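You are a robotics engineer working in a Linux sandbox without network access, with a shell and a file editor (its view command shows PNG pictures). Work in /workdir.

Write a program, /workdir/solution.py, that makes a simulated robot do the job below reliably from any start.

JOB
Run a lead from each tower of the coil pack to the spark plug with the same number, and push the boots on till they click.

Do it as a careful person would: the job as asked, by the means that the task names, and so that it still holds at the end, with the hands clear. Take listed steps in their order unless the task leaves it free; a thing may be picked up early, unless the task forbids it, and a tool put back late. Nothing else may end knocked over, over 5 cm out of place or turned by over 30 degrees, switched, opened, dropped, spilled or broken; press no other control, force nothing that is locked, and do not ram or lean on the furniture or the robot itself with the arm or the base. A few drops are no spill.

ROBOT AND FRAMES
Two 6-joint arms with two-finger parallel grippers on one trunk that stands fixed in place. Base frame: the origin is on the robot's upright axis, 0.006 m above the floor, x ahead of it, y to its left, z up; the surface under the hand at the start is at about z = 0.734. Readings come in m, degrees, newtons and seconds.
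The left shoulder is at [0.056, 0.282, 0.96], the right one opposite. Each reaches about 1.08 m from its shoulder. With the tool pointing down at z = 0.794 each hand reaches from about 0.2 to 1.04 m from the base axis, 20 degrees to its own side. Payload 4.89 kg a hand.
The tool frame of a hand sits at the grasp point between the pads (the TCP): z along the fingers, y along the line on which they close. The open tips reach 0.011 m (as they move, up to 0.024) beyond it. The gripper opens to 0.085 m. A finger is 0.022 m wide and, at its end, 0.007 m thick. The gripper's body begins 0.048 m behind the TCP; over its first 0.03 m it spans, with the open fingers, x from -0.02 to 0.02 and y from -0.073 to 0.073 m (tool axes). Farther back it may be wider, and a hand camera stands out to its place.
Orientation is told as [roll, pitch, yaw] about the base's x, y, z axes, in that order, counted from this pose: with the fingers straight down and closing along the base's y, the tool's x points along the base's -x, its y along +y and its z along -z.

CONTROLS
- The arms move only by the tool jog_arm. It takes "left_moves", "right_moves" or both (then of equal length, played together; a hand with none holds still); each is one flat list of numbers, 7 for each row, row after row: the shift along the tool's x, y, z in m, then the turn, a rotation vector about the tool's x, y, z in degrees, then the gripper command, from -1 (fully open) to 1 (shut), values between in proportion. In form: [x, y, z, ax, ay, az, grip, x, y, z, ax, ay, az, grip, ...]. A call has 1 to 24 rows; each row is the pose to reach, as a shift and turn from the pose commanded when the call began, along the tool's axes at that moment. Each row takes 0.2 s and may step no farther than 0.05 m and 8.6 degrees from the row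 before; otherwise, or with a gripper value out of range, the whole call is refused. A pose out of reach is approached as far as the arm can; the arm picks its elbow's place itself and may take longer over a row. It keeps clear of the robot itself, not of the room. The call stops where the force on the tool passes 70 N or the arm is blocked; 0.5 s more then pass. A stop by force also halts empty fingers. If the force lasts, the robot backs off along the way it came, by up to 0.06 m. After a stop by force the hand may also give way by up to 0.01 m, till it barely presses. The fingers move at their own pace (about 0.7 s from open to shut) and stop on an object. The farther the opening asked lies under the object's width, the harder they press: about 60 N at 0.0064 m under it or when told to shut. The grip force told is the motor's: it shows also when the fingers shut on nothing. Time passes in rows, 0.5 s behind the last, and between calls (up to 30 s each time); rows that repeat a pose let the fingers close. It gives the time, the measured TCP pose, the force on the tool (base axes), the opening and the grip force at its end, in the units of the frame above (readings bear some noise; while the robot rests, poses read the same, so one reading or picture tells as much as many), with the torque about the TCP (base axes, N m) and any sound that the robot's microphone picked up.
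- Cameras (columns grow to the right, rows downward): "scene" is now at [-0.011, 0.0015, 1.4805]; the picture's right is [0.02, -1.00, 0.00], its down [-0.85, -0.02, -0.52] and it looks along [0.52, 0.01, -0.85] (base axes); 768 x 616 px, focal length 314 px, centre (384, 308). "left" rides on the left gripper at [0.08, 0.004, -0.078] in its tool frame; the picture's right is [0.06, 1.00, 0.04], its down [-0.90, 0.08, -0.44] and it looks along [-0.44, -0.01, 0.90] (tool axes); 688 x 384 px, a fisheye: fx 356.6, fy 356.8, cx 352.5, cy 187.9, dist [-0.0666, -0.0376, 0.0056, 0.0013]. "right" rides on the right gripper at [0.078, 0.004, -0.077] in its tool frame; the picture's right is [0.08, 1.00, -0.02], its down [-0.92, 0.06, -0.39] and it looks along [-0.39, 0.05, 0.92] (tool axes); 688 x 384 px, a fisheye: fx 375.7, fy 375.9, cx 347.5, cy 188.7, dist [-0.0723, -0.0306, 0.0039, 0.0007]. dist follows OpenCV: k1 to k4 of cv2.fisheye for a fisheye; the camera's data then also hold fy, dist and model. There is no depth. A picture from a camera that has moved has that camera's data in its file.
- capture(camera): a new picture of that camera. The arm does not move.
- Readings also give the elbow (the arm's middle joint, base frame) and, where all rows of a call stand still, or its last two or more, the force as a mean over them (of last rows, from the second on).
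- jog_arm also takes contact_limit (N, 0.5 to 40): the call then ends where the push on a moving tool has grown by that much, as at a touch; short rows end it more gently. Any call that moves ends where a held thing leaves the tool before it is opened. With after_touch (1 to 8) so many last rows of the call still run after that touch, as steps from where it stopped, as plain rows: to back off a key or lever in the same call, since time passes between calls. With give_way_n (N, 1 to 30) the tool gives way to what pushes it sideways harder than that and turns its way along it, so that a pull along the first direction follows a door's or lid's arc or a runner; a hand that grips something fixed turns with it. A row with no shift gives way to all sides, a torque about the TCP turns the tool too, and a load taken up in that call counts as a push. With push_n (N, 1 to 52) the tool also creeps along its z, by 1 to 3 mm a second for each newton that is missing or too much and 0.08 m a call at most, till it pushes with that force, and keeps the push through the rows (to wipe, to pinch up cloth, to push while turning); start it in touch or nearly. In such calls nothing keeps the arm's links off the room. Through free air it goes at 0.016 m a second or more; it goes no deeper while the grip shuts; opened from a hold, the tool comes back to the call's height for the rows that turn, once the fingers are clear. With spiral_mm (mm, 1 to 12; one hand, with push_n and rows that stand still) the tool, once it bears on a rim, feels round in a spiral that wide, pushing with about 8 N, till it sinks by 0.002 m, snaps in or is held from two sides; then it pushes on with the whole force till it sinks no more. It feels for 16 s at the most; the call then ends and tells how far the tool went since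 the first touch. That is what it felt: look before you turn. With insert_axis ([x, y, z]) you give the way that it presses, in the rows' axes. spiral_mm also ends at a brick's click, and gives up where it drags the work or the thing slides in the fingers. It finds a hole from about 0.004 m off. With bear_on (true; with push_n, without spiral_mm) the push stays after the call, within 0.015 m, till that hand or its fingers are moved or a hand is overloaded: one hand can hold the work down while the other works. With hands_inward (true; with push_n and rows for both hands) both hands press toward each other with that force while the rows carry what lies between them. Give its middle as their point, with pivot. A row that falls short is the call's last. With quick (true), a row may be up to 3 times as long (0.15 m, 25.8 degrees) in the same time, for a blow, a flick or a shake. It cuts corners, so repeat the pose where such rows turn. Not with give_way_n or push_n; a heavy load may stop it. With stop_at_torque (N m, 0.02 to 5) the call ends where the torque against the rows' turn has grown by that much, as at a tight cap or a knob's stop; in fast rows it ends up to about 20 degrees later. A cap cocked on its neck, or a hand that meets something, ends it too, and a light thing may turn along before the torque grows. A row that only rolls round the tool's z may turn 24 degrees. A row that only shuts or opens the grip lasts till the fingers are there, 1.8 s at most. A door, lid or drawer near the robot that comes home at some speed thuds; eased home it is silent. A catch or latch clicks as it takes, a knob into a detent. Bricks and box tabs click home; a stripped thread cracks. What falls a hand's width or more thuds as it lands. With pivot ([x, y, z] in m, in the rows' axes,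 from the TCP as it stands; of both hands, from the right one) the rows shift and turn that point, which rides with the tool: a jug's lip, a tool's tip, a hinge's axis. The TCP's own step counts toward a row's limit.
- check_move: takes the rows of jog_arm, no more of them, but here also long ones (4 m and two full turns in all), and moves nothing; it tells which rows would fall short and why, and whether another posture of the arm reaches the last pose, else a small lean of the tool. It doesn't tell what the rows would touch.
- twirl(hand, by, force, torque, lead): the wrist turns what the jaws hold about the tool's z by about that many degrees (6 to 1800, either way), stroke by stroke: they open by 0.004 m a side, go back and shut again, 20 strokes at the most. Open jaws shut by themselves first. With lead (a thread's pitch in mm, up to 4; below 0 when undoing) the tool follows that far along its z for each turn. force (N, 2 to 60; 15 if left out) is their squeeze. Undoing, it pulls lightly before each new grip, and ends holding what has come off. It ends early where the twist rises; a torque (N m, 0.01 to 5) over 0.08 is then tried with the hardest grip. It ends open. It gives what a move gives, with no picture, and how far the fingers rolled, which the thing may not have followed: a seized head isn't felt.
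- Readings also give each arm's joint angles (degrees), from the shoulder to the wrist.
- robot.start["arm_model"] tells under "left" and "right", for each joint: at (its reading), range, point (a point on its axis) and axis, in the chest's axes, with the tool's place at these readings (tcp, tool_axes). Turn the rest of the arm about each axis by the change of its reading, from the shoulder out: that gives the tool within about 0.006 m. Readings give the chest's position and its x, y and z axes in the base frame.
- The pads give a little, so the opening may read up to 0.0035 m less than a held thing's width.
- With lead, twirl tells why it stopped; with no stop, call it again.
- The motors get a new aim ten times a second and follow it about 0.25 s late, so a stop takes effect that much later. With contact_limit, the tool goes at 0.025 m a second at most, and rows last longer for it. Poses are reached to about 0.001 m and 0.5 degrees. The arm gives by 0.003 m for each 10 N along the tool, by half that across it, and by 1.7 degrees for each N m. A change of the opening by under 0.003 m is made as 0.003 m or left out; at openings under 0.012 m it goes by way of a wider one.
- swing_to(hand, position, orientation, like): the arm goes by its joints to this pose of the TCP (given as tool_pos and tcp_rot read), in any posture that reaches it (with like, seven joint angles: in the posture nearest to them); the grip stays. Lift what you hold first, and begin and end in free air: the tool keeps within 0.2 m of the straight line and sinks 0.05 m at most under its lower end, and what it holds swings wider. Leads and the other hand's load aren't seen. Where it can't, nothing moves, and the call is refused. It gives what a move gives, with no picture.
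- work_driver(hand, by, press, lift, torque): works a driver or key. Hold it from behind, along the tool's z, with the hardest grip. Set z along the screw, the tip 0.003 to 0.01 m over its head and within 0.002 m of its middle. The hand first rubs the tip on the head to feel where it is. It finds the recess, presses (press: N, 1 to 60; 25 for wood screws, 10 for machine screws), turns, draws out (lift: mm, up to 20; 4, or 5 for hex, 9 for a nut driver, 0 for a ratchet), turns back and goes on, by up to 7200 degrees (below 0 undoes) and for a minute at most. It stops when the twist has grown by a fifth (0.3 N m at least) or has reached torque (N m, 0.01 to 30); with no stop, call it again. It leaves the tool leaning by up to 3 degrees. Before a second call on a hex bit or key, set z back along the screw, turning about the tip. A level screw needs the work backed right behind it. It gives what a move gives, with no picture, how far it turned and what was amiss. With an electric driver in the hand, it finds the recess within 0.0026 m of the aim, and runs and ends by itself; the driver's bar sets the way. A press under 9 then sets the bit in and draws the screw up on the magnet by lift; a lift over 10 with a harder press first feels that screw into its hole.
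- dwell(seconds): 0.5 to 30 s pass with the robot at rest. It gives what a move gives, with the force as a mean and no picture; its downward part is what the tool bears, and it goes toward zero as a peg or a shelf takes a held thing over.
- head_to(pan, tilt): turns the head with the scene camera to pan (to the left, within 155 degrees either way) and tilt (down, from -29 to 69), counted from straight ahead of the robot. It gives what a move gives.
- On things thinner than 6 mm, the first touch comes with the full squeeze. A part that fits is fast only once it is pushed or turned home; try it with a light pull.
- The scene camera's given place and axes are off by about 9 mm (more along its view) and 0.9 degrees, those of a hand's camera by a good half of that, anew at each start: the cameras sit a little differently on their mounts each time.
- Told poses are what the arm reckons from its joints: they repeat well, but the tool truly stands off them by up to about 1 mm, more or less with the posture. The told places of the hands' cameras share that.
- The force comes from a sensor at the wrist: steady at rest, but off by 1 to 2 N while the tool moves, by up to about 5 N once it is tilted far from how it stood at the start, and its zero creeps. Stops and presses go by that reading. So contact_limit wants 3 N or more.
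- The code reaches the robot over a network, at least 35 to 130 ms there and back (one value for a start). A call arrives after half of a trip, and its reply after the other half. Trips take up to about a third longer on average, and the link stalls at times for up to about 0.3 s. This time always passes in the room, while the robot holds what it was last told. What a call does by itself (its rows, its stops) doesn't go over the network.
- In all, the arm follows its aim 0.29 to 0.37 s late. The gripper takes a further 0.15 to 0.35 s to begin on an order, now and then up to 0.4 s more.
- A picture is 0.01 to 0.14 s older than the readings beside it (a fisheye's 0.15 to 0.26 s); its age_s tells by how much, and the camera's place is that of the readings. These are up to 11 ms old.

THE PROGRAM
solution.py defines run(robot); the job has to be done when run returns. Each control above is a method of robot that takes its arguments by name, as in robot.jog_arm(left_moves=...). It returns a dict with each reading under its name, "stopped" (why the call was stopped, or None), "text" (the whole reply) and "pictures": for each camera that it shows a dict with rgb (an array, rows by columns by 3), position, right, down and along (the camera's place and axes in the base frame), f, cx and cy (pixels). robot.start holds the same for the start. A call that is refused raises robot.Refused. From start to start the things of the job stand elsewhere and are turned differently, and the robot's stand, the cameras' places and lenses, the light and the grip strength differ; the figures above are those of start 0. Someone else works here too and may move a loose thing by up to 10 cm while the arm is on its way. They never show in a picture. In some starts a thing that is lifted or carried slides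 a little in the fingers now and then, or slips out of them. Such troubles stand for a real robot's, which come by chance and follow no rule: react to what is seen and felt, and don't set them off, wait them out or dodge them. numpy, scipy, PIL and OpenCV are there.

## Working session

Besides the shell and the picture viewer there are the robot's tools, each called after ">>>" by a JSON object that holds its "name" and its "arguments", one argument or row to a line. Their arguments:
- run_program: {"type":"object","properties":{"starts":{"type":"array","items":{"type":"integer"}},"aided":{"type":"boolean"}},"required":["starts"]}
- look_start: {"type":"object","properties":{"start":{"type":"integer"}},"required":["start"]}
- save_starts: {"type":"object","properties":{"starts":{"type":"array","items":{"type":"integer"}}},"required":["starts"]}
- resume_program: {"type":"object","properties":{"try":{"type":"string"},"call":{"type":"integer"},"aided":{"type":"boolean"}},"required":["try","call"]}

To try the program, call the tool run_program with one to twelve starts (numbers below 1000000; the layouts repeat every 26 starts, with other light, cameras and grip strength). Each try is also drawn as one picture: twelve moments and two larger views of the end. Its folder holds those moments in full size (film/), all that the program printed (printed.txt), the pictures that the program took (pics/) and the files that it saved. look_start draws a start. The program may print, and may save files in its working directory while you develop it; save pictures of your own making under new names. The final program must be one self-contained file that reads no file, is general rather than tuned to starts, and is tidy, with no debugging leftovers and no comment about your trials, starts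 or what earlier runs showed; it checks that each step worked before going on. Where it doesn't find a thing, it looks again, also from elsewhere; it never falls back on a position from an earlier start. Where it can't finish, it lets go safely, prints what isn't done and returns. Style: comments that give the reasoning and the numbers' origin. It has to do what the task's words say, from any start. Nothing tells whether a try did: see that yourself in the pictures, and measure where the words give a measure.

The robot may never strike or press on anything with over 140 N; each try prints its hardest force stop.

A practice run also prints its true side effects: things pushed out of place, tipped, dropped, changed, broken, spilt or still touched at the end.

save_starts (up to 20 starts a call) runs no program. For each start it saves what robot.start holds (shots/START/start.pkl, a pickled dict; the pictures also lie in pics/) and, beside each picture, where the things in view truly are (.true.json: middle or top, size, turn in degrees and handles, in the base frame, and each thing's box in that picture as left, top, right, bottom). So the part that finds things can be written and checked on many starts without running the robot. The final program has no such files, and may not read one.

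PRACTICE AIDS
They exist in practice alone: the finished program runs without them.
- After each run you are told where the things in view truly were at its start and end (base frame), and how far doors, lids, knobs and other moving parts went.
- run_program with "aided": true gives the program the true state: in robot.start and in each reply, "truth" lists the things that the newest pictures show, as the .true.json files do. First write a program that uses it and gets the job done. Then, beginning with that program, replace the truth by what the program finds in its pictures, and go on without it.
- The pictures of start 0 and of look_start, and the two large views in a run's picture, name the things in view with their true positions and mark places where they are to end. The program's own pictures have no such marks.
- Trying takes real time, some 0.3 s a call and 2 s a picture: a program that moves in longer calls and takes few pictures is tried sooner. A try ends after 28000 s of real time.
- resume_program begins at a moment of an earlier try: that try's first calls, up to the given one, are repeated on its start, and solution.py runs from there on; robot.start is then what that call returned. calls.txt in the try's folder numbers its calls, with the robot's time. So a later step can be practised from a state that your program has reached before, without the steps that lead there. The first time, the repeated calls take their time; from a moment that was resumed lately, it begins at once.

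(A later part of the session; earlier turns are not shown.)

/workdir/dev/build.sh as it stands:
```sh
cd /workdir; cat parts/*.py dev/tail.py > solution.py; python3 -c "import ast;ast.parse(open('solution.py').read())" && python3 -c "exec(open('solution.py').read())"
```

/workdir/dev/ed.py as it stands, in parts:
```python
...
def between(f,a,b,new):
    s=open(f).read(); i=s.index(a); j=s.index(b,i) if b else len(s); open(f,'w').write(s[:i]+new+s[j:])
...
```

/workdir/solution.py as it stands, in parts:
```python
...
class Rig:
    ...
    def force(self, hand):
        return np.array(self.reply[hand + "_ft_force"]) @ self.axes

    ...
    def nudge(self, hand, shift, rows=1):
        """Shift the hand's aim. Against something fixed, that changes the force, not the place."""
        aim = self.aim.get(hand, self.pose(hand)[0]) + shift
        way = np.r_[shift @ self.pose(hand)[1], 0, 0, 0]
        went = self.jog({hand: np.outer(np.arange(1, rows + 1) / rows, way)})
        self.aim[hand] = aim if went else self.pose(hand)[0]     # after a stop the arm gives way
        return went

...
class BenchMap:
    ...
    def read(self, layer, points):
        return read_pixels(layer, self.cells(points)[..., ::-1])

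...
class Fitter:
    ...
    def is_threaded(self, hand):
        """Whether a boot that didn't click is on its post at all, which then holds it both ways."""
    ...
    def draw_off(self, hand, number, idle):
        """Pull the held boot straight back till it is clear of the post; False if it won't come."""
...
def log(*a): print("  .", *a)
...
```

```bash
cd /workdir && cat parts/60_work.py; cat dev/tail.py
```

```text
# ---------------------------------------------------------------------------------------------
# The work
# ---------------------------------------------------------------------------------------------

# Views are {hand: (eye, tilt, yaw)}. The labels are seen from steep to flat, for their depth.
LABEL_VIEWS = [{"left": ((x, aside, z), tilt, 0),
                "right": ((x, ROW_MIDDLE["right"] - aside / 2, z), tilt, 0)}
               for x, aside, z, tilt in ((-0.12, 0.0, 0.31, 33), (-0.17, 0.05, 0.26, 50),
                                         (-0.21, -0.04, 0.21, 63))]
# Low and turned views set a camera's own shift and turn apart from the bench's height.
CALIBRATION_VIEWS = [{hand: ((x, MIDDLE + SIDE[hand] * out, z), tilt, SIDE[hand] * yaw)
                      for hand in HANDS}
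                     for x, out, z, tilt, yaw in ((-0.25, 0.22, 0.17, 10, 0),
                                                  (-0.20, 0.33, 0.19, 25, -45),
                                                  (-0.16, 0.30, 0.28, 10, 90),
                                                  (-0.20, 0.25, 0.19, 35, 90))]
# Each spot of the bench shows in six pictures or more, from as many angles across the cables.
SURVEY_VIEWS = [{hand: ((x, MIDDLE + SIDE[hand] * out, 0.33), tilt, 0) for hand in HANDS}
                for x, out, tilt in ((-0.07, 0.24, -8), (-0.13, 0.33, 2), (-0.19, 0.22, 10),
                                     (-0.25, 0.35, 18), (-0.31, 0.30, 25), (-0.37, 0.22, 32))]
# If those leave nothing to be done, a second look goes under the engine and farther out.
SEARCH_VIEWS = [{hand: ((x, MIDDLE + SIDE[hand] * out, z), tilt, 0) for hand in HANDS}
                for x, out, z, tilt in ((-0.30, 0.17, 0.22, 45), (-0.24, 0.28, 0.22, 35),
                                        (-0.30, 0.48, 0.30, 22), (-0.20, 0.52, 0.30, 10),
                                        (-0.10, 0.48, 0.30, -5))]
TRAVEL_HEIGHT = 0.20    # of the TCP: the finger tips then clear the cylinder head
CARRY_HEIGHT = 0.117    # a held boot, 17 mm lower, then clears the leads that are already fitted
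SET_DOWN = 0.088        # this much lower, it is 3 mm off the bench


class Fitter:
    def __init__(self, robot):
        self.rig = Rig(robot)
        self.posts = {}         # (hand, number): where that post leaves its face
        self.edges = None       # x of the bench's front edge, y of its right end
        self.tried = set()      # the posts that a boot has been brought to
        self.fast = set()       # the posts whose boot has clicked on and stood a pull
        self.on_posts = {}      # post: the boot that the last survey saw on it
        self.misses = []        # places where a hand has taken hold in vain
        self.strangers = []     # places of pairs of boots that a pull showed not to be joined
        self.held = {}          # hand: the boot in it, in tool axes
        self.leads = []         # all leads of the last survey
        self.cable_ends = {}    # hand: where that boot's cable was seen to begin when it was taken

    # ----- looking -----

    def set_up(self):
        """Find the engine, calibrate, and read the labels. Returns the pictures of a survey."""
        rig = self.rig
        for pan, tilt in ((None, None), (12, 48), (-12, 52), (25, 60), (0, 42)):
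            rig.origin, rig.axes = np.zeros(3), np.eye(3)
            # Straight ahead of the shoulders and high up, the hands hide none of the bench.
            rig.travel({hand: (np.array([0.45, 0.42 * SIDE[hand], 1.15]), tool_axes())
                        for hand in HANDS})
            if pan is not None:
                rig.robot.head_to(pan=pan, tilt=tilt)
                rig.rest()
            score, origin, yaw = find_engine(rig.picture("scene"))
            if score < 0.25:
                continue
            rig.shift_frame(origin, yaw)
            labels, turned, survey = map(self.pictures, (LABEL_VIEWS, CALIBRATION_VIEWS, SURVEY_VIEWS))
            bare = calibrate(rig, labels + turned + survey)
            if bare is not None and self.find_posts(labels):
                # The patches that were matched lie at least 12 mm inside the bench's edges.
                self.edges = np.percentile((bare - rig.origin) @ rig.axes, 1, axis=0)[:2] - 0.012
                return survey
        raise GiveUp("the plugs and towers were not found")

    def find_posts(self, raws):
        """Each hand measures the row that it will serve, so that its own errors cancel."""
        for hand, reach, swing in (("left", 0.07, 9), ("right", 0.03, 0)):
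            cameras = [self.rig.corrected(raw) for raw in raws if raw.name == hand]
            pose = fit_labels(hand, cameras, search_labels(hand, cameras, reach, swing))
            numbers = None if pose is None else read_numbers(hand, cameras[1:], pose)
            if numbers is None:
                return False
            if hand == "left":
                self.rig.shift_frame(pose[:3] * (1, 1, 0), pose[3])
                pose = pose * (0, 0, 1, 0, 1)
            for number, label in zip(numbers, row_of_labels(*pose)):
                self.posts[hand, number] = label - LABEL_OVER_POST[hand] * Z
            print(f"{POST_NAME[hand]}s from left to right: {numbers}")
        return True

    def pictures(self, views):
        return [raw for view in views for raw in self.rig.look(view)]

    def survey(self, raws):
        """The Scene that these pictures show."""
        rig = self.rig
        bench = BenchMap([rig.corrected(raw) for raw in raws],
                         {hand: rig.clear_view(hand, FULL_OPEN) for hand in HANDS})
        self.on_posts = {post: boot for post in self.tried
                         if (boot := bench.boot_on(self.posts[post]))}
        whole = [number for number in DIGITS
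                 if all((hand, number) in self.on_posts for hand in HANDS)]
        boots = [boot for boot in bench.find_boots()
                 if not any(other.covers(boot.centre) for other in self.on_posts.values())]
        boots += [boot for (_, number), boot in self.on_posts.items() if number not in whole]
        fitted, loose = find_leads(bench, boots, [[self.on_posts[hand, number] for hand in HANDS]
                                                  for number in whole], self.are_strangers)
        for lead in fitted + loose:
            lead.age = max((old.age + 1 for old in self.leads if lead.shares_a_boot_with(old)),
                           default=0)
        self.leads = fitted + loose
        return Scene(rig, self.posts, self.edges, bench.cable_points(), dict(zip(whole, fitted)),
                     loose, self.misses)

    def are_strangers(self, a, b):
        return any(norm(pair - order).max() < 0.03 for pair in self.strangers
                   for order in ([a.centre, b.centre], [b.centre, a.centre]))

    def look_in_hand(self, hand):
        """A picture of what the fingers hold, with the camera's pose in tool axes."""
        camera = self.rig.mount(hand)
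        camera.rgb = self.rig.raw_picture(hand).rgb
        return camera

    def measure_hold(self, hand, boot):
        """Note how a boot that was just taken lies in the fingers, which have set it square.

        It still lies on the bench, so its height is known; one picture couldn't tell that.
        """
        rig, camera = self.rig, self.look_in_hand(hand)
        boot = boot.in_frame(*rig.pose(hand))
        guess = Boot(boot.centre * (1, 0, 1), boot.axis * (1, 0, 1), boot.size)
        boot, found = fit_boot(guess, [(camera, rig.clear_view(hand, rig.width(hand)))],
                               (0.003, 0.0005, 0.0001, 0.01, 0.05, 0.02), (0.003, 0.001))
        log("in hand", hand, boot.centre, boot.axis, round(boot.size, 3), round(found, 2))
        self.held[hand] = boot if found > 0.6 else guess
        self.cable_ends[hand] = cable_end(camera, self.held[hand])

    def has_slid(self, hand):
        """Whether the boot has moved in the fingers since. Its black mouth hardly shows against
        the engine, but its orange cable does, to within a millimetre."""
        shift = cable_end(self.look_in_hand(hand), self.held[hand]) - self.cable_ends[hand]
        log("shift", hand, round(shift * 1e3, 1))
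        return abs(shift) > 0.0017

    # ----- taking hold and letting go -----

    def holds(self, hand):
        return abs(self.rig.width(hand) - 2 * BOOT_RADIUS) < 0.004

    def aside(self, hand, point):
        """A pose for an idle hand that leaves the other one the middle of the bench and a point."""
        out = max(SIDE[hand] * (point[1] - MIDDLE) + 0.45, 0.5)
        return self.rig.within_reach(hand, np.array([-0.16, MIDDLE + SIDE[hand] * out, 0.26]),
                                     tool_axes())

    def come_down(self, near, poses):
        """Lower the hands till they touch. A stop comes 0.3 s late, so from `near` on they creep."""
        if self.rig.move(near, 0.005, contact_limit=7):
            self.rig.move(poses, 0.002, contact_limit=6)

    def take(self, grips):
        """Come down on the grips {hand: Grip} and shut the fingers; True if all have a hold."""
        rig = self.rig
        goals = {}
        for hand, grip in grips.items():
            rig.opening[hand] = grip.opening
            goals[hand] = rig.within_reach(hand, *grip.pose(TRAVEL_HEIGHT - grip.position[2]), 0.003)
        for hand in set(HANDS) - set(grips):
            goals[hand] = self.aside(hand, grips[OTHER[hand]].point)
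        if not (rig.travel(goals)
                and rig.move({hand: grip.pose(0.065) for hand, grip in grips.items()}, 0.03, 2)):
            return False
        for hand, grip in grips.items():
            if grip.boot and grip.boot not in self.on_posts.values():
                # Someone may have moved the lead since the survey.
                view = (rig.picture(hand), rig.clear_view(hand, grip.opening))
                boot, found = fit_boot(grip.boot, [view], (0.003, 0.003, 0.0002, 0.1, 0.01, 0.003),
                                       (0.005, 0.002))
                log("hover", hand, boot.centre - grip.boot.centre, round(found, 2))
                if found < 0.55:
                    return False
                yaw = grip.yaw + wrap(heading(boot.axis) - heading(grip.boot.axis))
                grips[hand] = Grip(hand, boot.centre, yaw, grip.tilt, boot)
        self.come_down(*({hand: grip.pose(lift) for hand, grip in grips.items()} for lift in (0.02, 0)))
        if any(norm(rig.pose(hand)[0] - grip.position) > 0.003 for hand, grip in grips.items()):
            return False
        rig.set_opening(dict.fromkeys(grips, 0.0))
        log("widths", [rig.width(h) for h in grips], [rig.force(h) for h in grips])
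        return all(self.holds(hand) if grip.boot else 0.003 < rig.width(hand) < 0.009
                   for hand, grip in grips.items())

    def rise(self, heights, step):
        """Draw the hands back along their fingers till they are at least at {hand: height}."""
        rig = self.rig
        lifts = {hand: height - rig.pose(hand)[0][2] for hand, height in heights.items()}
        goals = {hand: drawn_back(*rig.pose(hand), lift) for hand, lift in lifts.items() if lift > 0.01}
        if goals:
            rig.move(goals, step)

    def let_go(self):
        """Release whatever is held, and go up to where the open fingers hide little.

        At first the fingers open only a little, so as to shove nothing. But a bent cable can then
        wedge its boot askew between the pads, so they open wide once they are a boot's height up.
        """
        rig = self.rig
        shut = [hand for hand in HANDS if rig.opening[hand] == 0]
        if shut:
            rig.set_opening({hand: rig.width(hand) + 0.01 for hand in shut})
            self.rise({hand: rig.pose(hand)[0][2] + 2 * BOOT_RADIUS for hand in shut}, 0.009)
            rig.set_opening(dict.fromkeys(shut, RELEASE_OPEN))
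        self.held = {}
        self.rise(dict.fromkeys(HANDS, CARRY_HEIGHT), 0.015)
        self.rise(dict.fromkeys(HANDS, TRAVEL_HEIGHT), 0.04)
        rig.opening = dict.fromkeys(HANDS, FULL_OPEN)
        rig.travel({hand: rig.within_reach(hand, np.array([-0.14, MIDDLE + 0.26 * SIDE[hand], 0.22]),
                                           tool_axes()) for hand in HANDS})

    def to_height(self, hands, height, limit):
        """Raise or lower the hands on the spot, till they meet more than `limit` (N)."""
        poses = {hand: self.rig.pose(hand) for hand in hands}
        return self.rig.move({hand: (np.r_[position[:2], height], axes) for hand, (position, axes)
                              in poses.items()}, 0.005, contact_limit=limit)

    def draw_out(self, scene, lead, zone):
        """Draw a lead held by both hands toward the robot, till it is out of a zone."""
        rig = self.rig
        ways = {hand: scene.way_out(lead, zone, hand) for hand in HANDS}
        return not any(ways.values()) or rig.move(
            {hand: (rig.pose(hand)[0] - way * X, rig.pose(hand)[1]) for hand, way in ways.items()},
            0.005, contact_limit=15)

    def lift(self, scene, lead):
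        """Raise a lead by both hands, out from under the posts and the fitted leads."""
        if scene.under_posts.clearance(lead.line).min() < 0.025 and not (
                self.to_height(HANDS, 0.042, 15) and self.draw_out(scene, lead, scene.under_posts)):
            return False
        # Fitted leads give way upward, so the lead needn't be swept low over the loose ones.
        return self.to_height(HANDS, CARRY_HEIGHT, 15) \
            and (not scene.trapped(lead) or self.draw_out(scene, lead, scene.covered))

    def set_down(self, hands):
        """Lower what the hands hold onto the bench, wherever they are."""
        poses = {hand: (np.r_[position[:2], CARRY_HEIGHT - SET_DOWN], axes)
                 for hand, (position, axes) in zip(hands, map(self.rig.pose, hands))}
        self.come_down(raised(poses, 0.02), poses)

    def lay_out(self, hand, pose, length):
        """Hoist a lead by one end till it hangs free, and lay it down straight, ending at a pose."""
        rig, other = self.rig, OTHER[hand]
        position, axes = rig.pose(hand)
        outward = unit(pose[1][:, 0] * (1, 1, 0) * np.sign(pose[1][1, 0]) * SIDE[hand])
        # The hand goes outward about as far as it comes down, so the loose end is never pushed.
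        top = rig.within_reach(hand, pose[0] - (length - 0.05) * outward + length * Z, pose[1])
        self.rise({other: TRAVEL_HEIGHT}, 0.03)
        rig.travel({other: self.aside(other, top[0])})
        # Going up toward the lead's middle peels it off the bench, with little dragging.
        above = np.array([-0.19, position[1] - SIDE[hand] * length / 4, top[0][2]])
        laid = rig.move({hand: rig.within_reach(hand, above, axes)}, 0.02, contact_limit=12) \
            and rig.travel({hand: top}, step=0.015)
        laid &= rig.move(raised({hand: pose}, 0.025), 0.012)
        self.set_down([hand])
        return laid
< truncated lines 260-293 >
....mouth, axes

    def stretched_poses(self, length, x, y):
        """Tool poses that hold a lead along the engine, its middle at x, y, with 25 mm of slack."""
        half = length / 2 + BOOT_HALF - 0.0125
        poses = {hand: (np.array([x, y + SIDE[hand] * half, CARRY_HEIGHT]),
                        tool_axes(yaw=90 * SIDE[hand])) for hand in HANDS}
        if x < -0.13 and min(self.rig.reach_margin(hand, *poses[hand]) for hand in HANDS) < 0.01:
            return self.stretched_poses(length, x + 0.01, y)
        return poses

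    def joined(self):
        """Draw the hands apart till the cable is taut: only then does the other hand feel it."""
        rig = self.rig
        home = rig.pose("left")
        apart = unit(home[0] - rig.pose("right")[0])
        idle = rig.force("right")
        rig.nudge("left", 0.012 * apart, rows=2)
        for _ in range(10):
            if not rig.nudge("left", 0.004 * apart):
                break
            log("pull", round(norm(rig.pose("left")[0] - rig.pose("right")[0]), 4), rig.force("right") - idle)
            if (rig.force("right") - idle) @ apart > 2.0:
                break
        taut = (rig.force("right") - idle) @ apart > 2.0
        rig.move({"left": home}, 0.02)
        return taut

    def fit_lead(self, scene, step):
        """Take a lead by both boots and plug it in; False if it had to be put down again."""
        rig, lead, number = self.rig, step.lead, scene.number_for(step.lead)
        if not self.take(step.grips):
            return False
        for hand, grip in step.grips.items():
            self.measure_hold(hand, grip.boot)
        if self.lift(scene, lead):
            lifted = {hand: rig.pose(hand) for hand in HANDS}
            middle = np.mean([self.posts[hand, number][1] for hand in HANDS])
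            if rig.travel(self.stretched_poses(lead.length, -0.18, middle), step=0.015):
                if self.joined():
                    if self.plug_in(number):
                        return True
                elif all(map(self.holds, HANDS)):
                    print("these two boots are not on one lead")
                    self.strangers.append(np.array([position - (CARRY_HEIGHT - BOOT_RADIUS) * Z
                                                    for position, _ in lifted.values()]))
            if self.to_height(HANDS, CARRY_HEIGHT, 15) and all(map(self.holds, HANDS)):
                rig.travel(lifted, step=0.015)
        print("putting the lead down to take it anew")
        self.put_down(lead.length)
        return False

    def plug_in(self, number):
        """Start both held boots on their posts, then push them home.

        If that fails, the boots still held are drawn off again, and the answer is False.
        """
        rig = self.rig

        def before_tips(gap):
            return {hand: self.tool_pose_for(hand, self.posts[hand, number] - (POST_TIP + gap) * X)
                    for hand in HANDS}

        # The hands turn toward the engine at a distance from it, and come down just before the tips.
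        if not (rig.travel({hand: rig.within_reach(hand, *pose) for hand, pose
                            in raised(before_tips(0.06), 0.04).items()}, step=0.015)
                and rig.move(raised(before_tips(0.01), 0.04), 0.015)
                and rig.move(before_tips(0.01), 0.005, contact_limit=12)
                and rig.move(before_tips(0.005), 0.005, 2)):
            return False
        if not all(map(self.holds, HANDS)) or any(map(self.has_slid, HANDS)):
            print("a boot has slid in the fingers")
            return False
        idle = {hand: rig.force(hand) for hand in HANDS}
        self.tried |= {(hand, number) for hand in HANDS}
        self.fast -= {(hand, number) for hand in HANDS}
        if all(self.start_boot(hand, number, idle[hand]) for hand in HANDS) and all(
                self.seat(hand, number, idle[hand]) or self.is_threaded(hand) for hand in HANDS):
            return True
        # Only a boot that has clicked withstands this, and then it is safe to leave.
        return not all([self.draw_off(hand, number, idle[hand]) for hand in filter(self.holds, HANDS)])

    def depth(self, hand, number):
        """How far the held boot's mouth is past the post's tip."""
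        position, axes = self.rig.pose(hand)
        return (position + axes @ self.held[hand].mouth - self.posts[hand, number])[0] + POST_TIP

    def advance(self, hand, by, idle):
        """Push on, giving way to side forces (0.2 to 0.3 mm for each N), which only add friction."""
        load = self.rig.force(hand) - idle
        self.rig.nudge(hand, np.r_[by, np.clip(load[1:] * (0.00015, 0.00025), -0.002, 0.002)])
        return -(self.rig.force(hand) - idle)[0]

    def start_boot(self, hand, number, idle):
        """Slip the boot 12 mm over the post. Its height is least sure, so that is varied if it jams."""
        rig, before_tip = self.rig, self.posts[hand, number] - (POST_TIP + 0.004) * X
        for rise in (0.0, 0.003, -0.003, 0.006, -0.006):
            if rise:
                rig.nudge(hand, -(self.depth(hand, number) + 0.011) * X, rows=3)
                rig.move({hand: self.tool_pose_for(hand, before_tip + rise * Z)}, 0.004)
            push = 0.0
            while push < 14 and self.holds(hand) and not rig.reply["stopped"]:
                push = self.advance(hand, 0.004, idle)
                log("start", hand, round(self.depth(hand, number) * 1e3, 1), rig.force(hand) - idle, ((rig.pose(hand)[0] + rig.pose(hand)[1] @ self.held[hand].mouth - before_tip)[1:] * 1e3).round(1))
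                if self.depth(hand, number) > 0.011:
                    return self.holds(hand)
            if not self.holds(hand):
                break
        return False

    def seat(self, hand, number, idle):
        """Push a started boot till it clicks; True if it then stands a light pull."""
        rig = self.rig
        clicks, push = rig.clicks, 0.0
        for _ in range(40):
            # The click comes up to 2 mm short of the seat, so one more step follows it. Far past
            # the seat it is the fingers that slide. The arm gives 0.15 mm for each N, so steps
            # are cut to stay under the 70 N at which the robot would stop by itself.
            last = rig.clicks > clicks
            push = self.advance(hand, min(0.0025, (64 - push) * 0.00015), idle)
            log("seat", hand, round(self.depth(hand, number) * 1e3, 1), rig.force(hand) - idle)
            if last or push > 60 or rig.reply["stopped"] \
                    or self.depth(hand, number) > POST_TIP - POST_SEAT + 0.006:
                break
        rig.relax(hand)
        log("seated", hand, rig.clicks - clicks, round(push), round(self.depth(hand, number) * 1e3, 1), rig.force(hand) - idle)
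        # No push fit takes over 49 N, so after a harder push the click can only have been missed.
        if rig.clicks == clicks and push < 55:
            return False
        depth = self.depth(hand, number)
        for _ in range(8):
            pull = -self.advance(hand, -0.001, idle)
            if self.depth(hand, number) < depth - 0.003:
                break
            if pull > 3:
                self.fast.add((hand, number))
                print(f"{POST_NAME[hand]} {number}: {'' if rig.clicks > clicks else 'no '}click heard; "
                      f"the boot stands a pull of {pull:.0f} N")
                break
        rig.relax(hand)
        return (hand, number) in self.fast

    def is_threaded(self, hand):
        """Whether a boot that didn't click is on its post at all, which then holds it both ways."""
        for way in (Z, -Z):
            before = self.rig.force(hand)
            self.rig.nudge(hand, 0.005 * way, rows=2)
            resistance = (before - self.rig.force(hand)) @ way
            self.rig.nudge(hand, -0.005 * way, rows=2)
            log("threaded", hand, resistance)
            if resistance < 3:
                return False
        return True

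    def draw_off(self, hand, number, idle):
        """Pull the held boot straight back till it is clear of the post; False if it won't come."""
        for _ in range(40):
            if self.depth(hand, number) < -0.015:
                self.fast.discard((hand, number))
                return True
            if self.advance(hand, -0.003, idle) < -55:
                break
        self.rig.relax(hand)
        return False

    def push_home(self, hand, number):
        """Seat a boot that is on only part of the way. From behind, it can't slide in the fingers."""
        boot = self.on_posts[hand, number]
        if self.take({hand: Grip(hand, boot.tail - (FINGER_HALF_WIDTH + 0.002) * X, 0.0)}):
            self.held[hand] = boot.in_frame(*self.rig.pose(hand))
            self.seat(hand, number, self.rig.force(hand))

    def pull_off(self, hand, number):
        """Take a lead that hangs by one boot off its post, to fit it again from the start."""
        boot = self.on_posts[hand, number]
        if self.take({hand: Grip(hand, boot.centre, 0.0, boot=boot)}):
            self.held[hand] = boot.in_frame(*self.rig.pose(hand))
            if self.draw_off(hand, number, self.rig.force(hand)):
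                self.put_down(CABLE_LENGTHS[1])

    # ----- the whole job -----

    def next_step(self, scene, impatient):
        """Do the one thing that the survey calls for; False if it shows nothing that can be done."""
        for hand, number in sorted(self.on_posts):
            if any((other, number) not in self.on_posts for other in HANDS):
                self.pull_off(hand, number)
                return True
            if (hand, number) not in self.fast:
                self.push_home(hand, number)
                return True
        step = scene.next_step(impatient)
        log("step", *([step.action, scene.loose.index(step.lead), [(h[0], g.point.round(3), round(g.yaw), [int(a) for a in g.tilt if any(g.tilt)], bool(g.boot)) for h, g in step.grips.items()], step.poses and [(p.round(3)[:2], round(heading(-a[:, 0]))) for p, a in step.poses.values()]] if step else []))
        if step and not (self.fit_lead if step.action == "fit" else self.move_lead)(scene, step):
            log("MISS")
            self.misses += [grip.point for grip in step.grips.values()]
        return step is not None

    def undone(self):
        return [f"{POST_NAME[hand]} {number}" for number in DIGITS for hand in HANDS
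                if (hand, number) not in self.fast.intersection(self.on_posts)]

    def work(self):
        scene = self.survey(self.set_up())
        fewest, idle_rounds, searches = len(self.undone()), 0, 0
        while self.undone():
            # Clearing a tangle takes up to ten rounds before the first lead goes on.
            if idle_rounds == 20:
                raise GiveUp("no headway")
            searches = 0 if self.next_step(scene, impatient=idle_rounds >= 13) else searches + 1
            if searches == 3:
                raise GiveUp("no lead was found that a hand can take")
            self.let_go()
            scene = self.survey(self.pictures(SURVEY_VIEWS + SEARCH_VIEWS * bool(searches)))
            idle_rounds = 0 if len(self.undone()) < fewest else idle_rounds + 1
            fewest = min(fewest, len(self.undone()))


def run(robot):
    fitter = Fitter(robot)
    try:
        fitter.work()
        print("done: all four leads are clicked on at both ends")
    except (GiveUp, robot.Refused) as reason:
        print(f"not finished ({reason}); no boot is fast on: {', '.join(fitter.undone())}")
        fitter.let_go()


# ======================= development only =======================
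import pickle, time, resource
np.set_printoptions(precision=4, suppress=True, linewidth=200, legacy="1.25")
def log(*a): print("  .", *a)
def _instrument():
    T0=time.time(); N=[0]; S={}
    jog=Rig.jog
    def jog2(self,rows,**o):
        r=jog(self,rows,**o)
        ex=[l for l in self.reply['text'].split('\n') if not l.startswith(('left','right','chest','head','time','stops so'))]
        if self.reply['stopped'] or ex: log('REPLY',self.reply['time_s'],str(self.reply['stopped'])[:110],[e[:150] for e in ex if not e.startswith('stopped')],[(h,self.pose(h)[0],self.force(h).round(1),self.width(h)) for h in rows])
        return r
    Rig.jog=jog2
    move=Rig.move
    def move2(self,goals,*a,**o):
        r=move(self,goals,*a,**o)
        if not r: log('MOVE FAILED',self.reply['time_s'],[(h,g[0],self._way_to(h,g).round(3)) for h,g in goals.items()])
        return r
    Rig.move=move2
    init=BenchMap.__init__
    def init2(self,cameras,clear): init(self,cameras,clear); S['bench']=self
    BenchMap.__init__=init2
    lih=Fitter.look_in_hand; H=[]
    rp=Rig.raw_picture
    def rp2(self,name):
        o=self.robot.capture(camera=name); S['raw']=Camera(name,o['pictures'][name]); S['truth']=o.get('truth'); return S['raw']
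    Rig.raw_picture=rp2
    def lih2(self,hand):
        g=self.held.get(hand); r=lih(self,hand); p,R=self.rig.pose(hand); t=None
        if S['truth']:
            t=[(((np.array(x['centre'])-self.rig.origin)@self.rig.axes)-p)@R for x in S['truth'] if x['name']=='lead boot']
            t=min(t,key=norm) if t else None; log('   true',t)
        H.append(dict(cam=r.__dict__,guess=g and (g.centre,g.axis,g.size),width=self.rig.width(hand),true=t,time=self.rig.reply['time_s']))
        pickle.dump(H,open('hand.pkl','wb')); return r
    Fitter.look_in_hand=lih2
    survey=Fitter.survey
    def survey2(self,*a,**k):
        sc=survey(self,*a,**k); M=S.pop('bench'); n=N[0]; N[0]+=1
        print('=== survey',n,'robot',round(self.rig.reply['time_s']),'real',round(time.time()-T0),'MB',resource.getrusage(0).ru_maxrss//1024)
        for l in sc.fitted+sc.loose: log('F' if l in sc.fitted else 'L',round(l.length,3),getattr(l,'info',''),[(b.centre.round(3),round(heading(b.axis))) if b else None for b in l.boots.values()])
        im=np.dstack([-M.grey[4],M.cable*np.clip(M.height/.04,0,1),M.cable]); im=np.ascontiguousarray(np.clip(im*255,0,255).astype(np.uint8))
        for k,l in enumerate(sc.fitted+sc.loose):
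            col=[(255,255,255),(0,255,0),(255,255,0),(255,128,255)][k%4]
            cv2.polylines(im,[(M.cells(l.course)[:,::-1]*8).astype(np.int32)],False,col,1,shift=3)
            for b in l.boots.values():
                if b: cv2.polylines(im,[cv2.convexHull((M.cells(b.place(b.RIMS))[:,::-1]*8).astype(np.int32))],True,col,1,shift=3)
        cv2.imwrite(f'map{n:02d}.png',im[250:20:-1,::-1])
        pickle.dump(dict(cams=[c.__dict__ for c in M.cameras],clear=M.clear,origin=self.rig.origin,axes=self.rig.axes,mount=self.rig.mount_error,state={k:v for k,v in self.__dict__.items() if k in('posts','edges','tried','fast','misses','strangers')}),open(f'survey{n:02d}.pkl','wb'))
        return sc
    Fitter.survey=survey2
_instrument()

_run=run
def run(robot):
    pickle.dump(robot.start,open('start.pkl','wb'))
    try: _run(robot)
    finally: print(' '*2500+'.')
```

```bash
cd /workdir && sed -n 255,300p parts/60_work.py; cat dev/short.sh dev/brief.sh dev/ed.py dev/resume.py dev/maps.py
```

```text
        laid = rig.move({hand: rig.within_reach(hand, above, axes)}, 0.02, contact_limit=12) \
            and rig.travel({hand: top}, step=0.015)
        laid &= rig.move(raised({hand: pose}, 0.025), 0.012)
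        self.set_down([hand])
        return laid

    def move_lead(self, scene, step):
        """Carry, hoist or drag a lead; True if it got to its place."""
        rig, (action, lead, grips, poses) = self.rig, step
        if not self.take(grips):
            return False
        if action == "drag":
            moved = rig.move({hand: grip.pose(0.025) for hand, grip in grips.items()}, 0.005,
                             contact_limit=12) and rig.move(raised(poses, 0.02), 0.005, contact_limit=12)
            self.set_down(grips)
            return moved
        if action == "hoist":
            return self.lay_out(*grips, *poses.values(), lead.whole().length)
        moved = self.lift(scene, lead) and rig.move(raised(poses, SET_DOWN), 0.01, contact_limit=15)
        self.put_down(lead.length)
        return moved

    def put_down(self, length):
        """Set a lead down on the spot; if it hangs from one hand only, in front of the fitted ones."""
        hands = [hand for hand in HANDS if self.rig.opening[hand] == 0 and self.rig.width(hand) > 0.003]
        if len(hands) == 2:
            self.set_down(hands)
        elif hands:
            hand, = hands
            poses = self.stretched_poses(length, -0.22, MIDDLE + 0.12 * SIDE[hand])
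            self.lay_out(hand, raised(poses, -SET_DOWN)[hand], length)

    # ----- fitting a lead -----

    def tool_pose_for(self, hand, mouth, yaw=0.0):
        """The tool pose that holds the boot level along `yaw`, with its mouth at this place."""
        boot = self.held[hand]
        axes = tool_axes(pitch=-np.degrees(np.arcsin(boot.axis[2])), yaw=yaw)
        return mouth - axes @ boot.mouth, axes

    def stretched_poses(self, length, x, y):
        """Tool poses that hold a lead along the engine, its middle at x, y, with 25 mm of slack."""
        half = length / 2 + BOOT_HALF - 0.0125
        poses = {hand: (np.array([x, y + SIDE[hand] * half, CARRY_HEIGHT]),
                        tool_axes(yaw=90 * SIDE[hand])) for hand in HANDS}
        if x < -0.13 and min(self.rig.reach_margin(hand, *poses[hand]) for hand in HANDS) < 0.01:
for r in "$@"; do echo "##### $r"; sh dev/brief.sh runs/$r 400 | grep -v " L \|widths\|moves\|ready\|plans\|click heard" | sed "s/=== survey \([0-9]*\) robot \([0-9]*\) real \([0-9]*\) MB \([0-9]*\)/#\1 t\2/; s/'//g; s/ True/ B/g; s/ False/ c/g; s/0\././g; s/ \]/]/g; s/\[ /[/g; s/^ \. //; s/seated \(.\)[a-z]* \([0-9-]* [0-9-]* [0-9.-]*\).*/s\1 \2;/" | tr '\n' ' ' | sed 's/ #/\n#/g' | cut -c1-${W:-330}; echo; done
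grep -v "on post\|\. start \|\. seat \|\. pull\|in hand\|   true\|\. F \|hover\|heard: snap\|MOVE FAILED\|clicked on and\|^    *\.$\|from left to" $1/printed.txt | sed 's/array//g; s/the force on the tool changed by as much as was asked[^[]*/CONTACT /; s/([0-9.]*, [0-9.]*, [0-9.]*) //; s/[(,)]//g; s/  */ /g' | cut -c1-${2:-220}
def sub(f,a,b):
    s=open(f).read(); assert s.count(a)==1,(f,a,s.count(a)); open(f,'w').write(s.replace(a,b))
def between(f,a,b,new):
    s=open(f).read(); i=s.index(a); j=s.index(b,i) if b else len(s); open(f,'w').write(s[:i]+new+s[j:])
H='parts/10_head.py'; R='parts/20_rig.py'; E='parts/30_engine.py'; LB='parts/35_labels.py'; B='parts/40_boots.py'; L='parts/45_leads.py'; P='parts/50_plan.py'; W='parts/60_work.py'

def resumed(robot,run_name,n):
    """Fitter as it was after survey n of an earlier try."""
    import glob
    now=robot.start; s=int(run_name.split('start')[1])
    p=f'/workdir/runs/{run_name}/start.pkl'
    start=pickle.load(open(p,'rb')) if glob.glob(p) else pickle.load(open(sorted(glob.glob(f'/workdir/runs/0[01]?_start{s}/data.pkl'))[-1],'rb'))['start']
    class Proxy:
        def __getattr__(self,k): return start if k=='start' else getattr(robot,k)
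    F=Fitter(Proxy()); D=pickle.load(open(f'/workdir/runs/{run_name}/survey{n:02d}.pkl','rb'))
    F.rig.reply=now; F.rig.origin,F.rig.axes,F.rig.mount_error=D['origin'],D['axes'],D['mount']; F.__dict__.update(D['state'])
    return F
import sys,glob; sys.path.insert(0,'/workdir/dev')
from mont import mont
f=sorted(glob.glob(f'/workdir/runs/{sys.argv[1]}/map*.png'))
if len(sys.argv)>2: f=f[int(sys.argv[2]):int(sys.argv[3])+1]
mont(f,'/workdir/view/'+(sys.argv[4] if len(sys.argv)>4 else 'a')+'.jpg',3,560,196)
```

View /workdir/view/a.jpg

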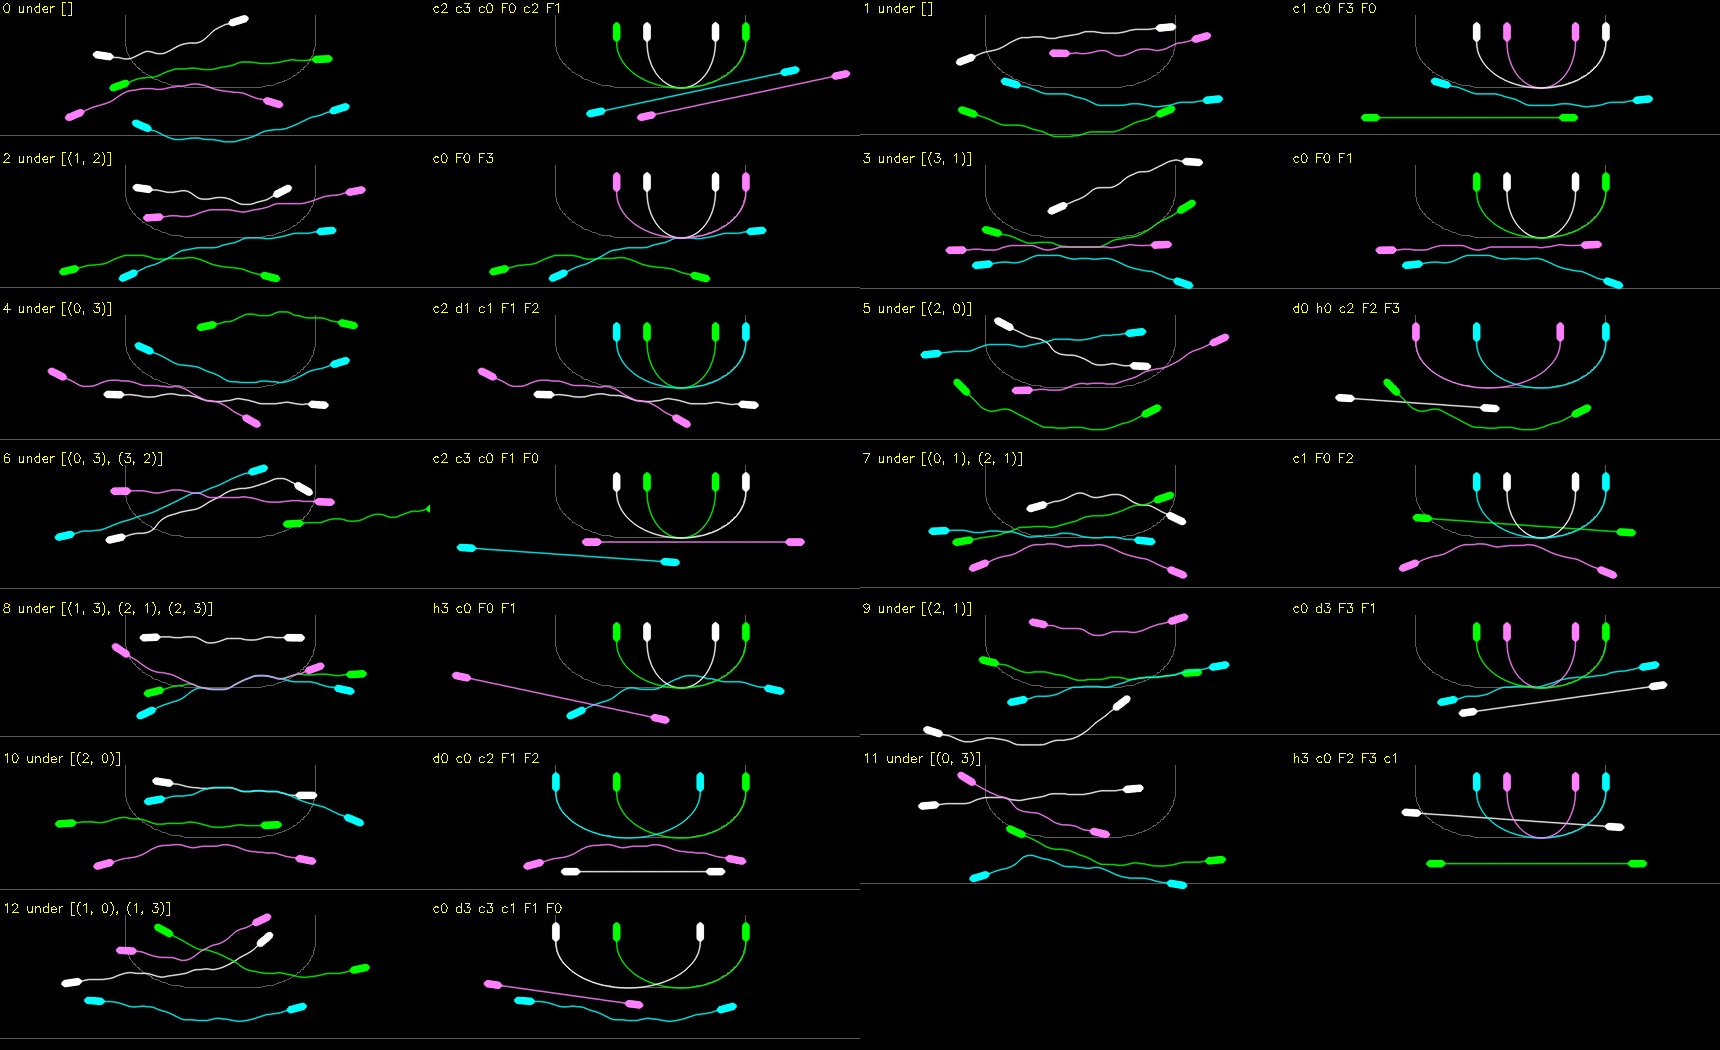

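```bash
cd /workdir && python3 - <<'E'
exec(open('dev/ed.py').read())
between(W,"    def is_threaded(","    def draw_off(",'''    def is_threaded(self, hand):
        """Whether a boot that didn't click is on its post at all, which then holds it both ways.

        It is tried sideways: up and down, it could swivel between the pads.
        """
        for way in (Y, -Y):
            before = self.rig.force(hand)
            self.rig.nudge(hand, 0.005 * way, rows=2)
            resistance = (before - self.rig.force(hand)) @ way
            self.rig.nudge(hand, -0.005 * way, rows=2)
            log("threaded", hand, resistance)
            if resistance < 3:
                return False
        return True

''')
E
sh dev/build.sh && python3 -c "import ast;ast.parse(open('solution.py').read())" && cp -r parts cache/parts_v5
```

```text
(no output)
```

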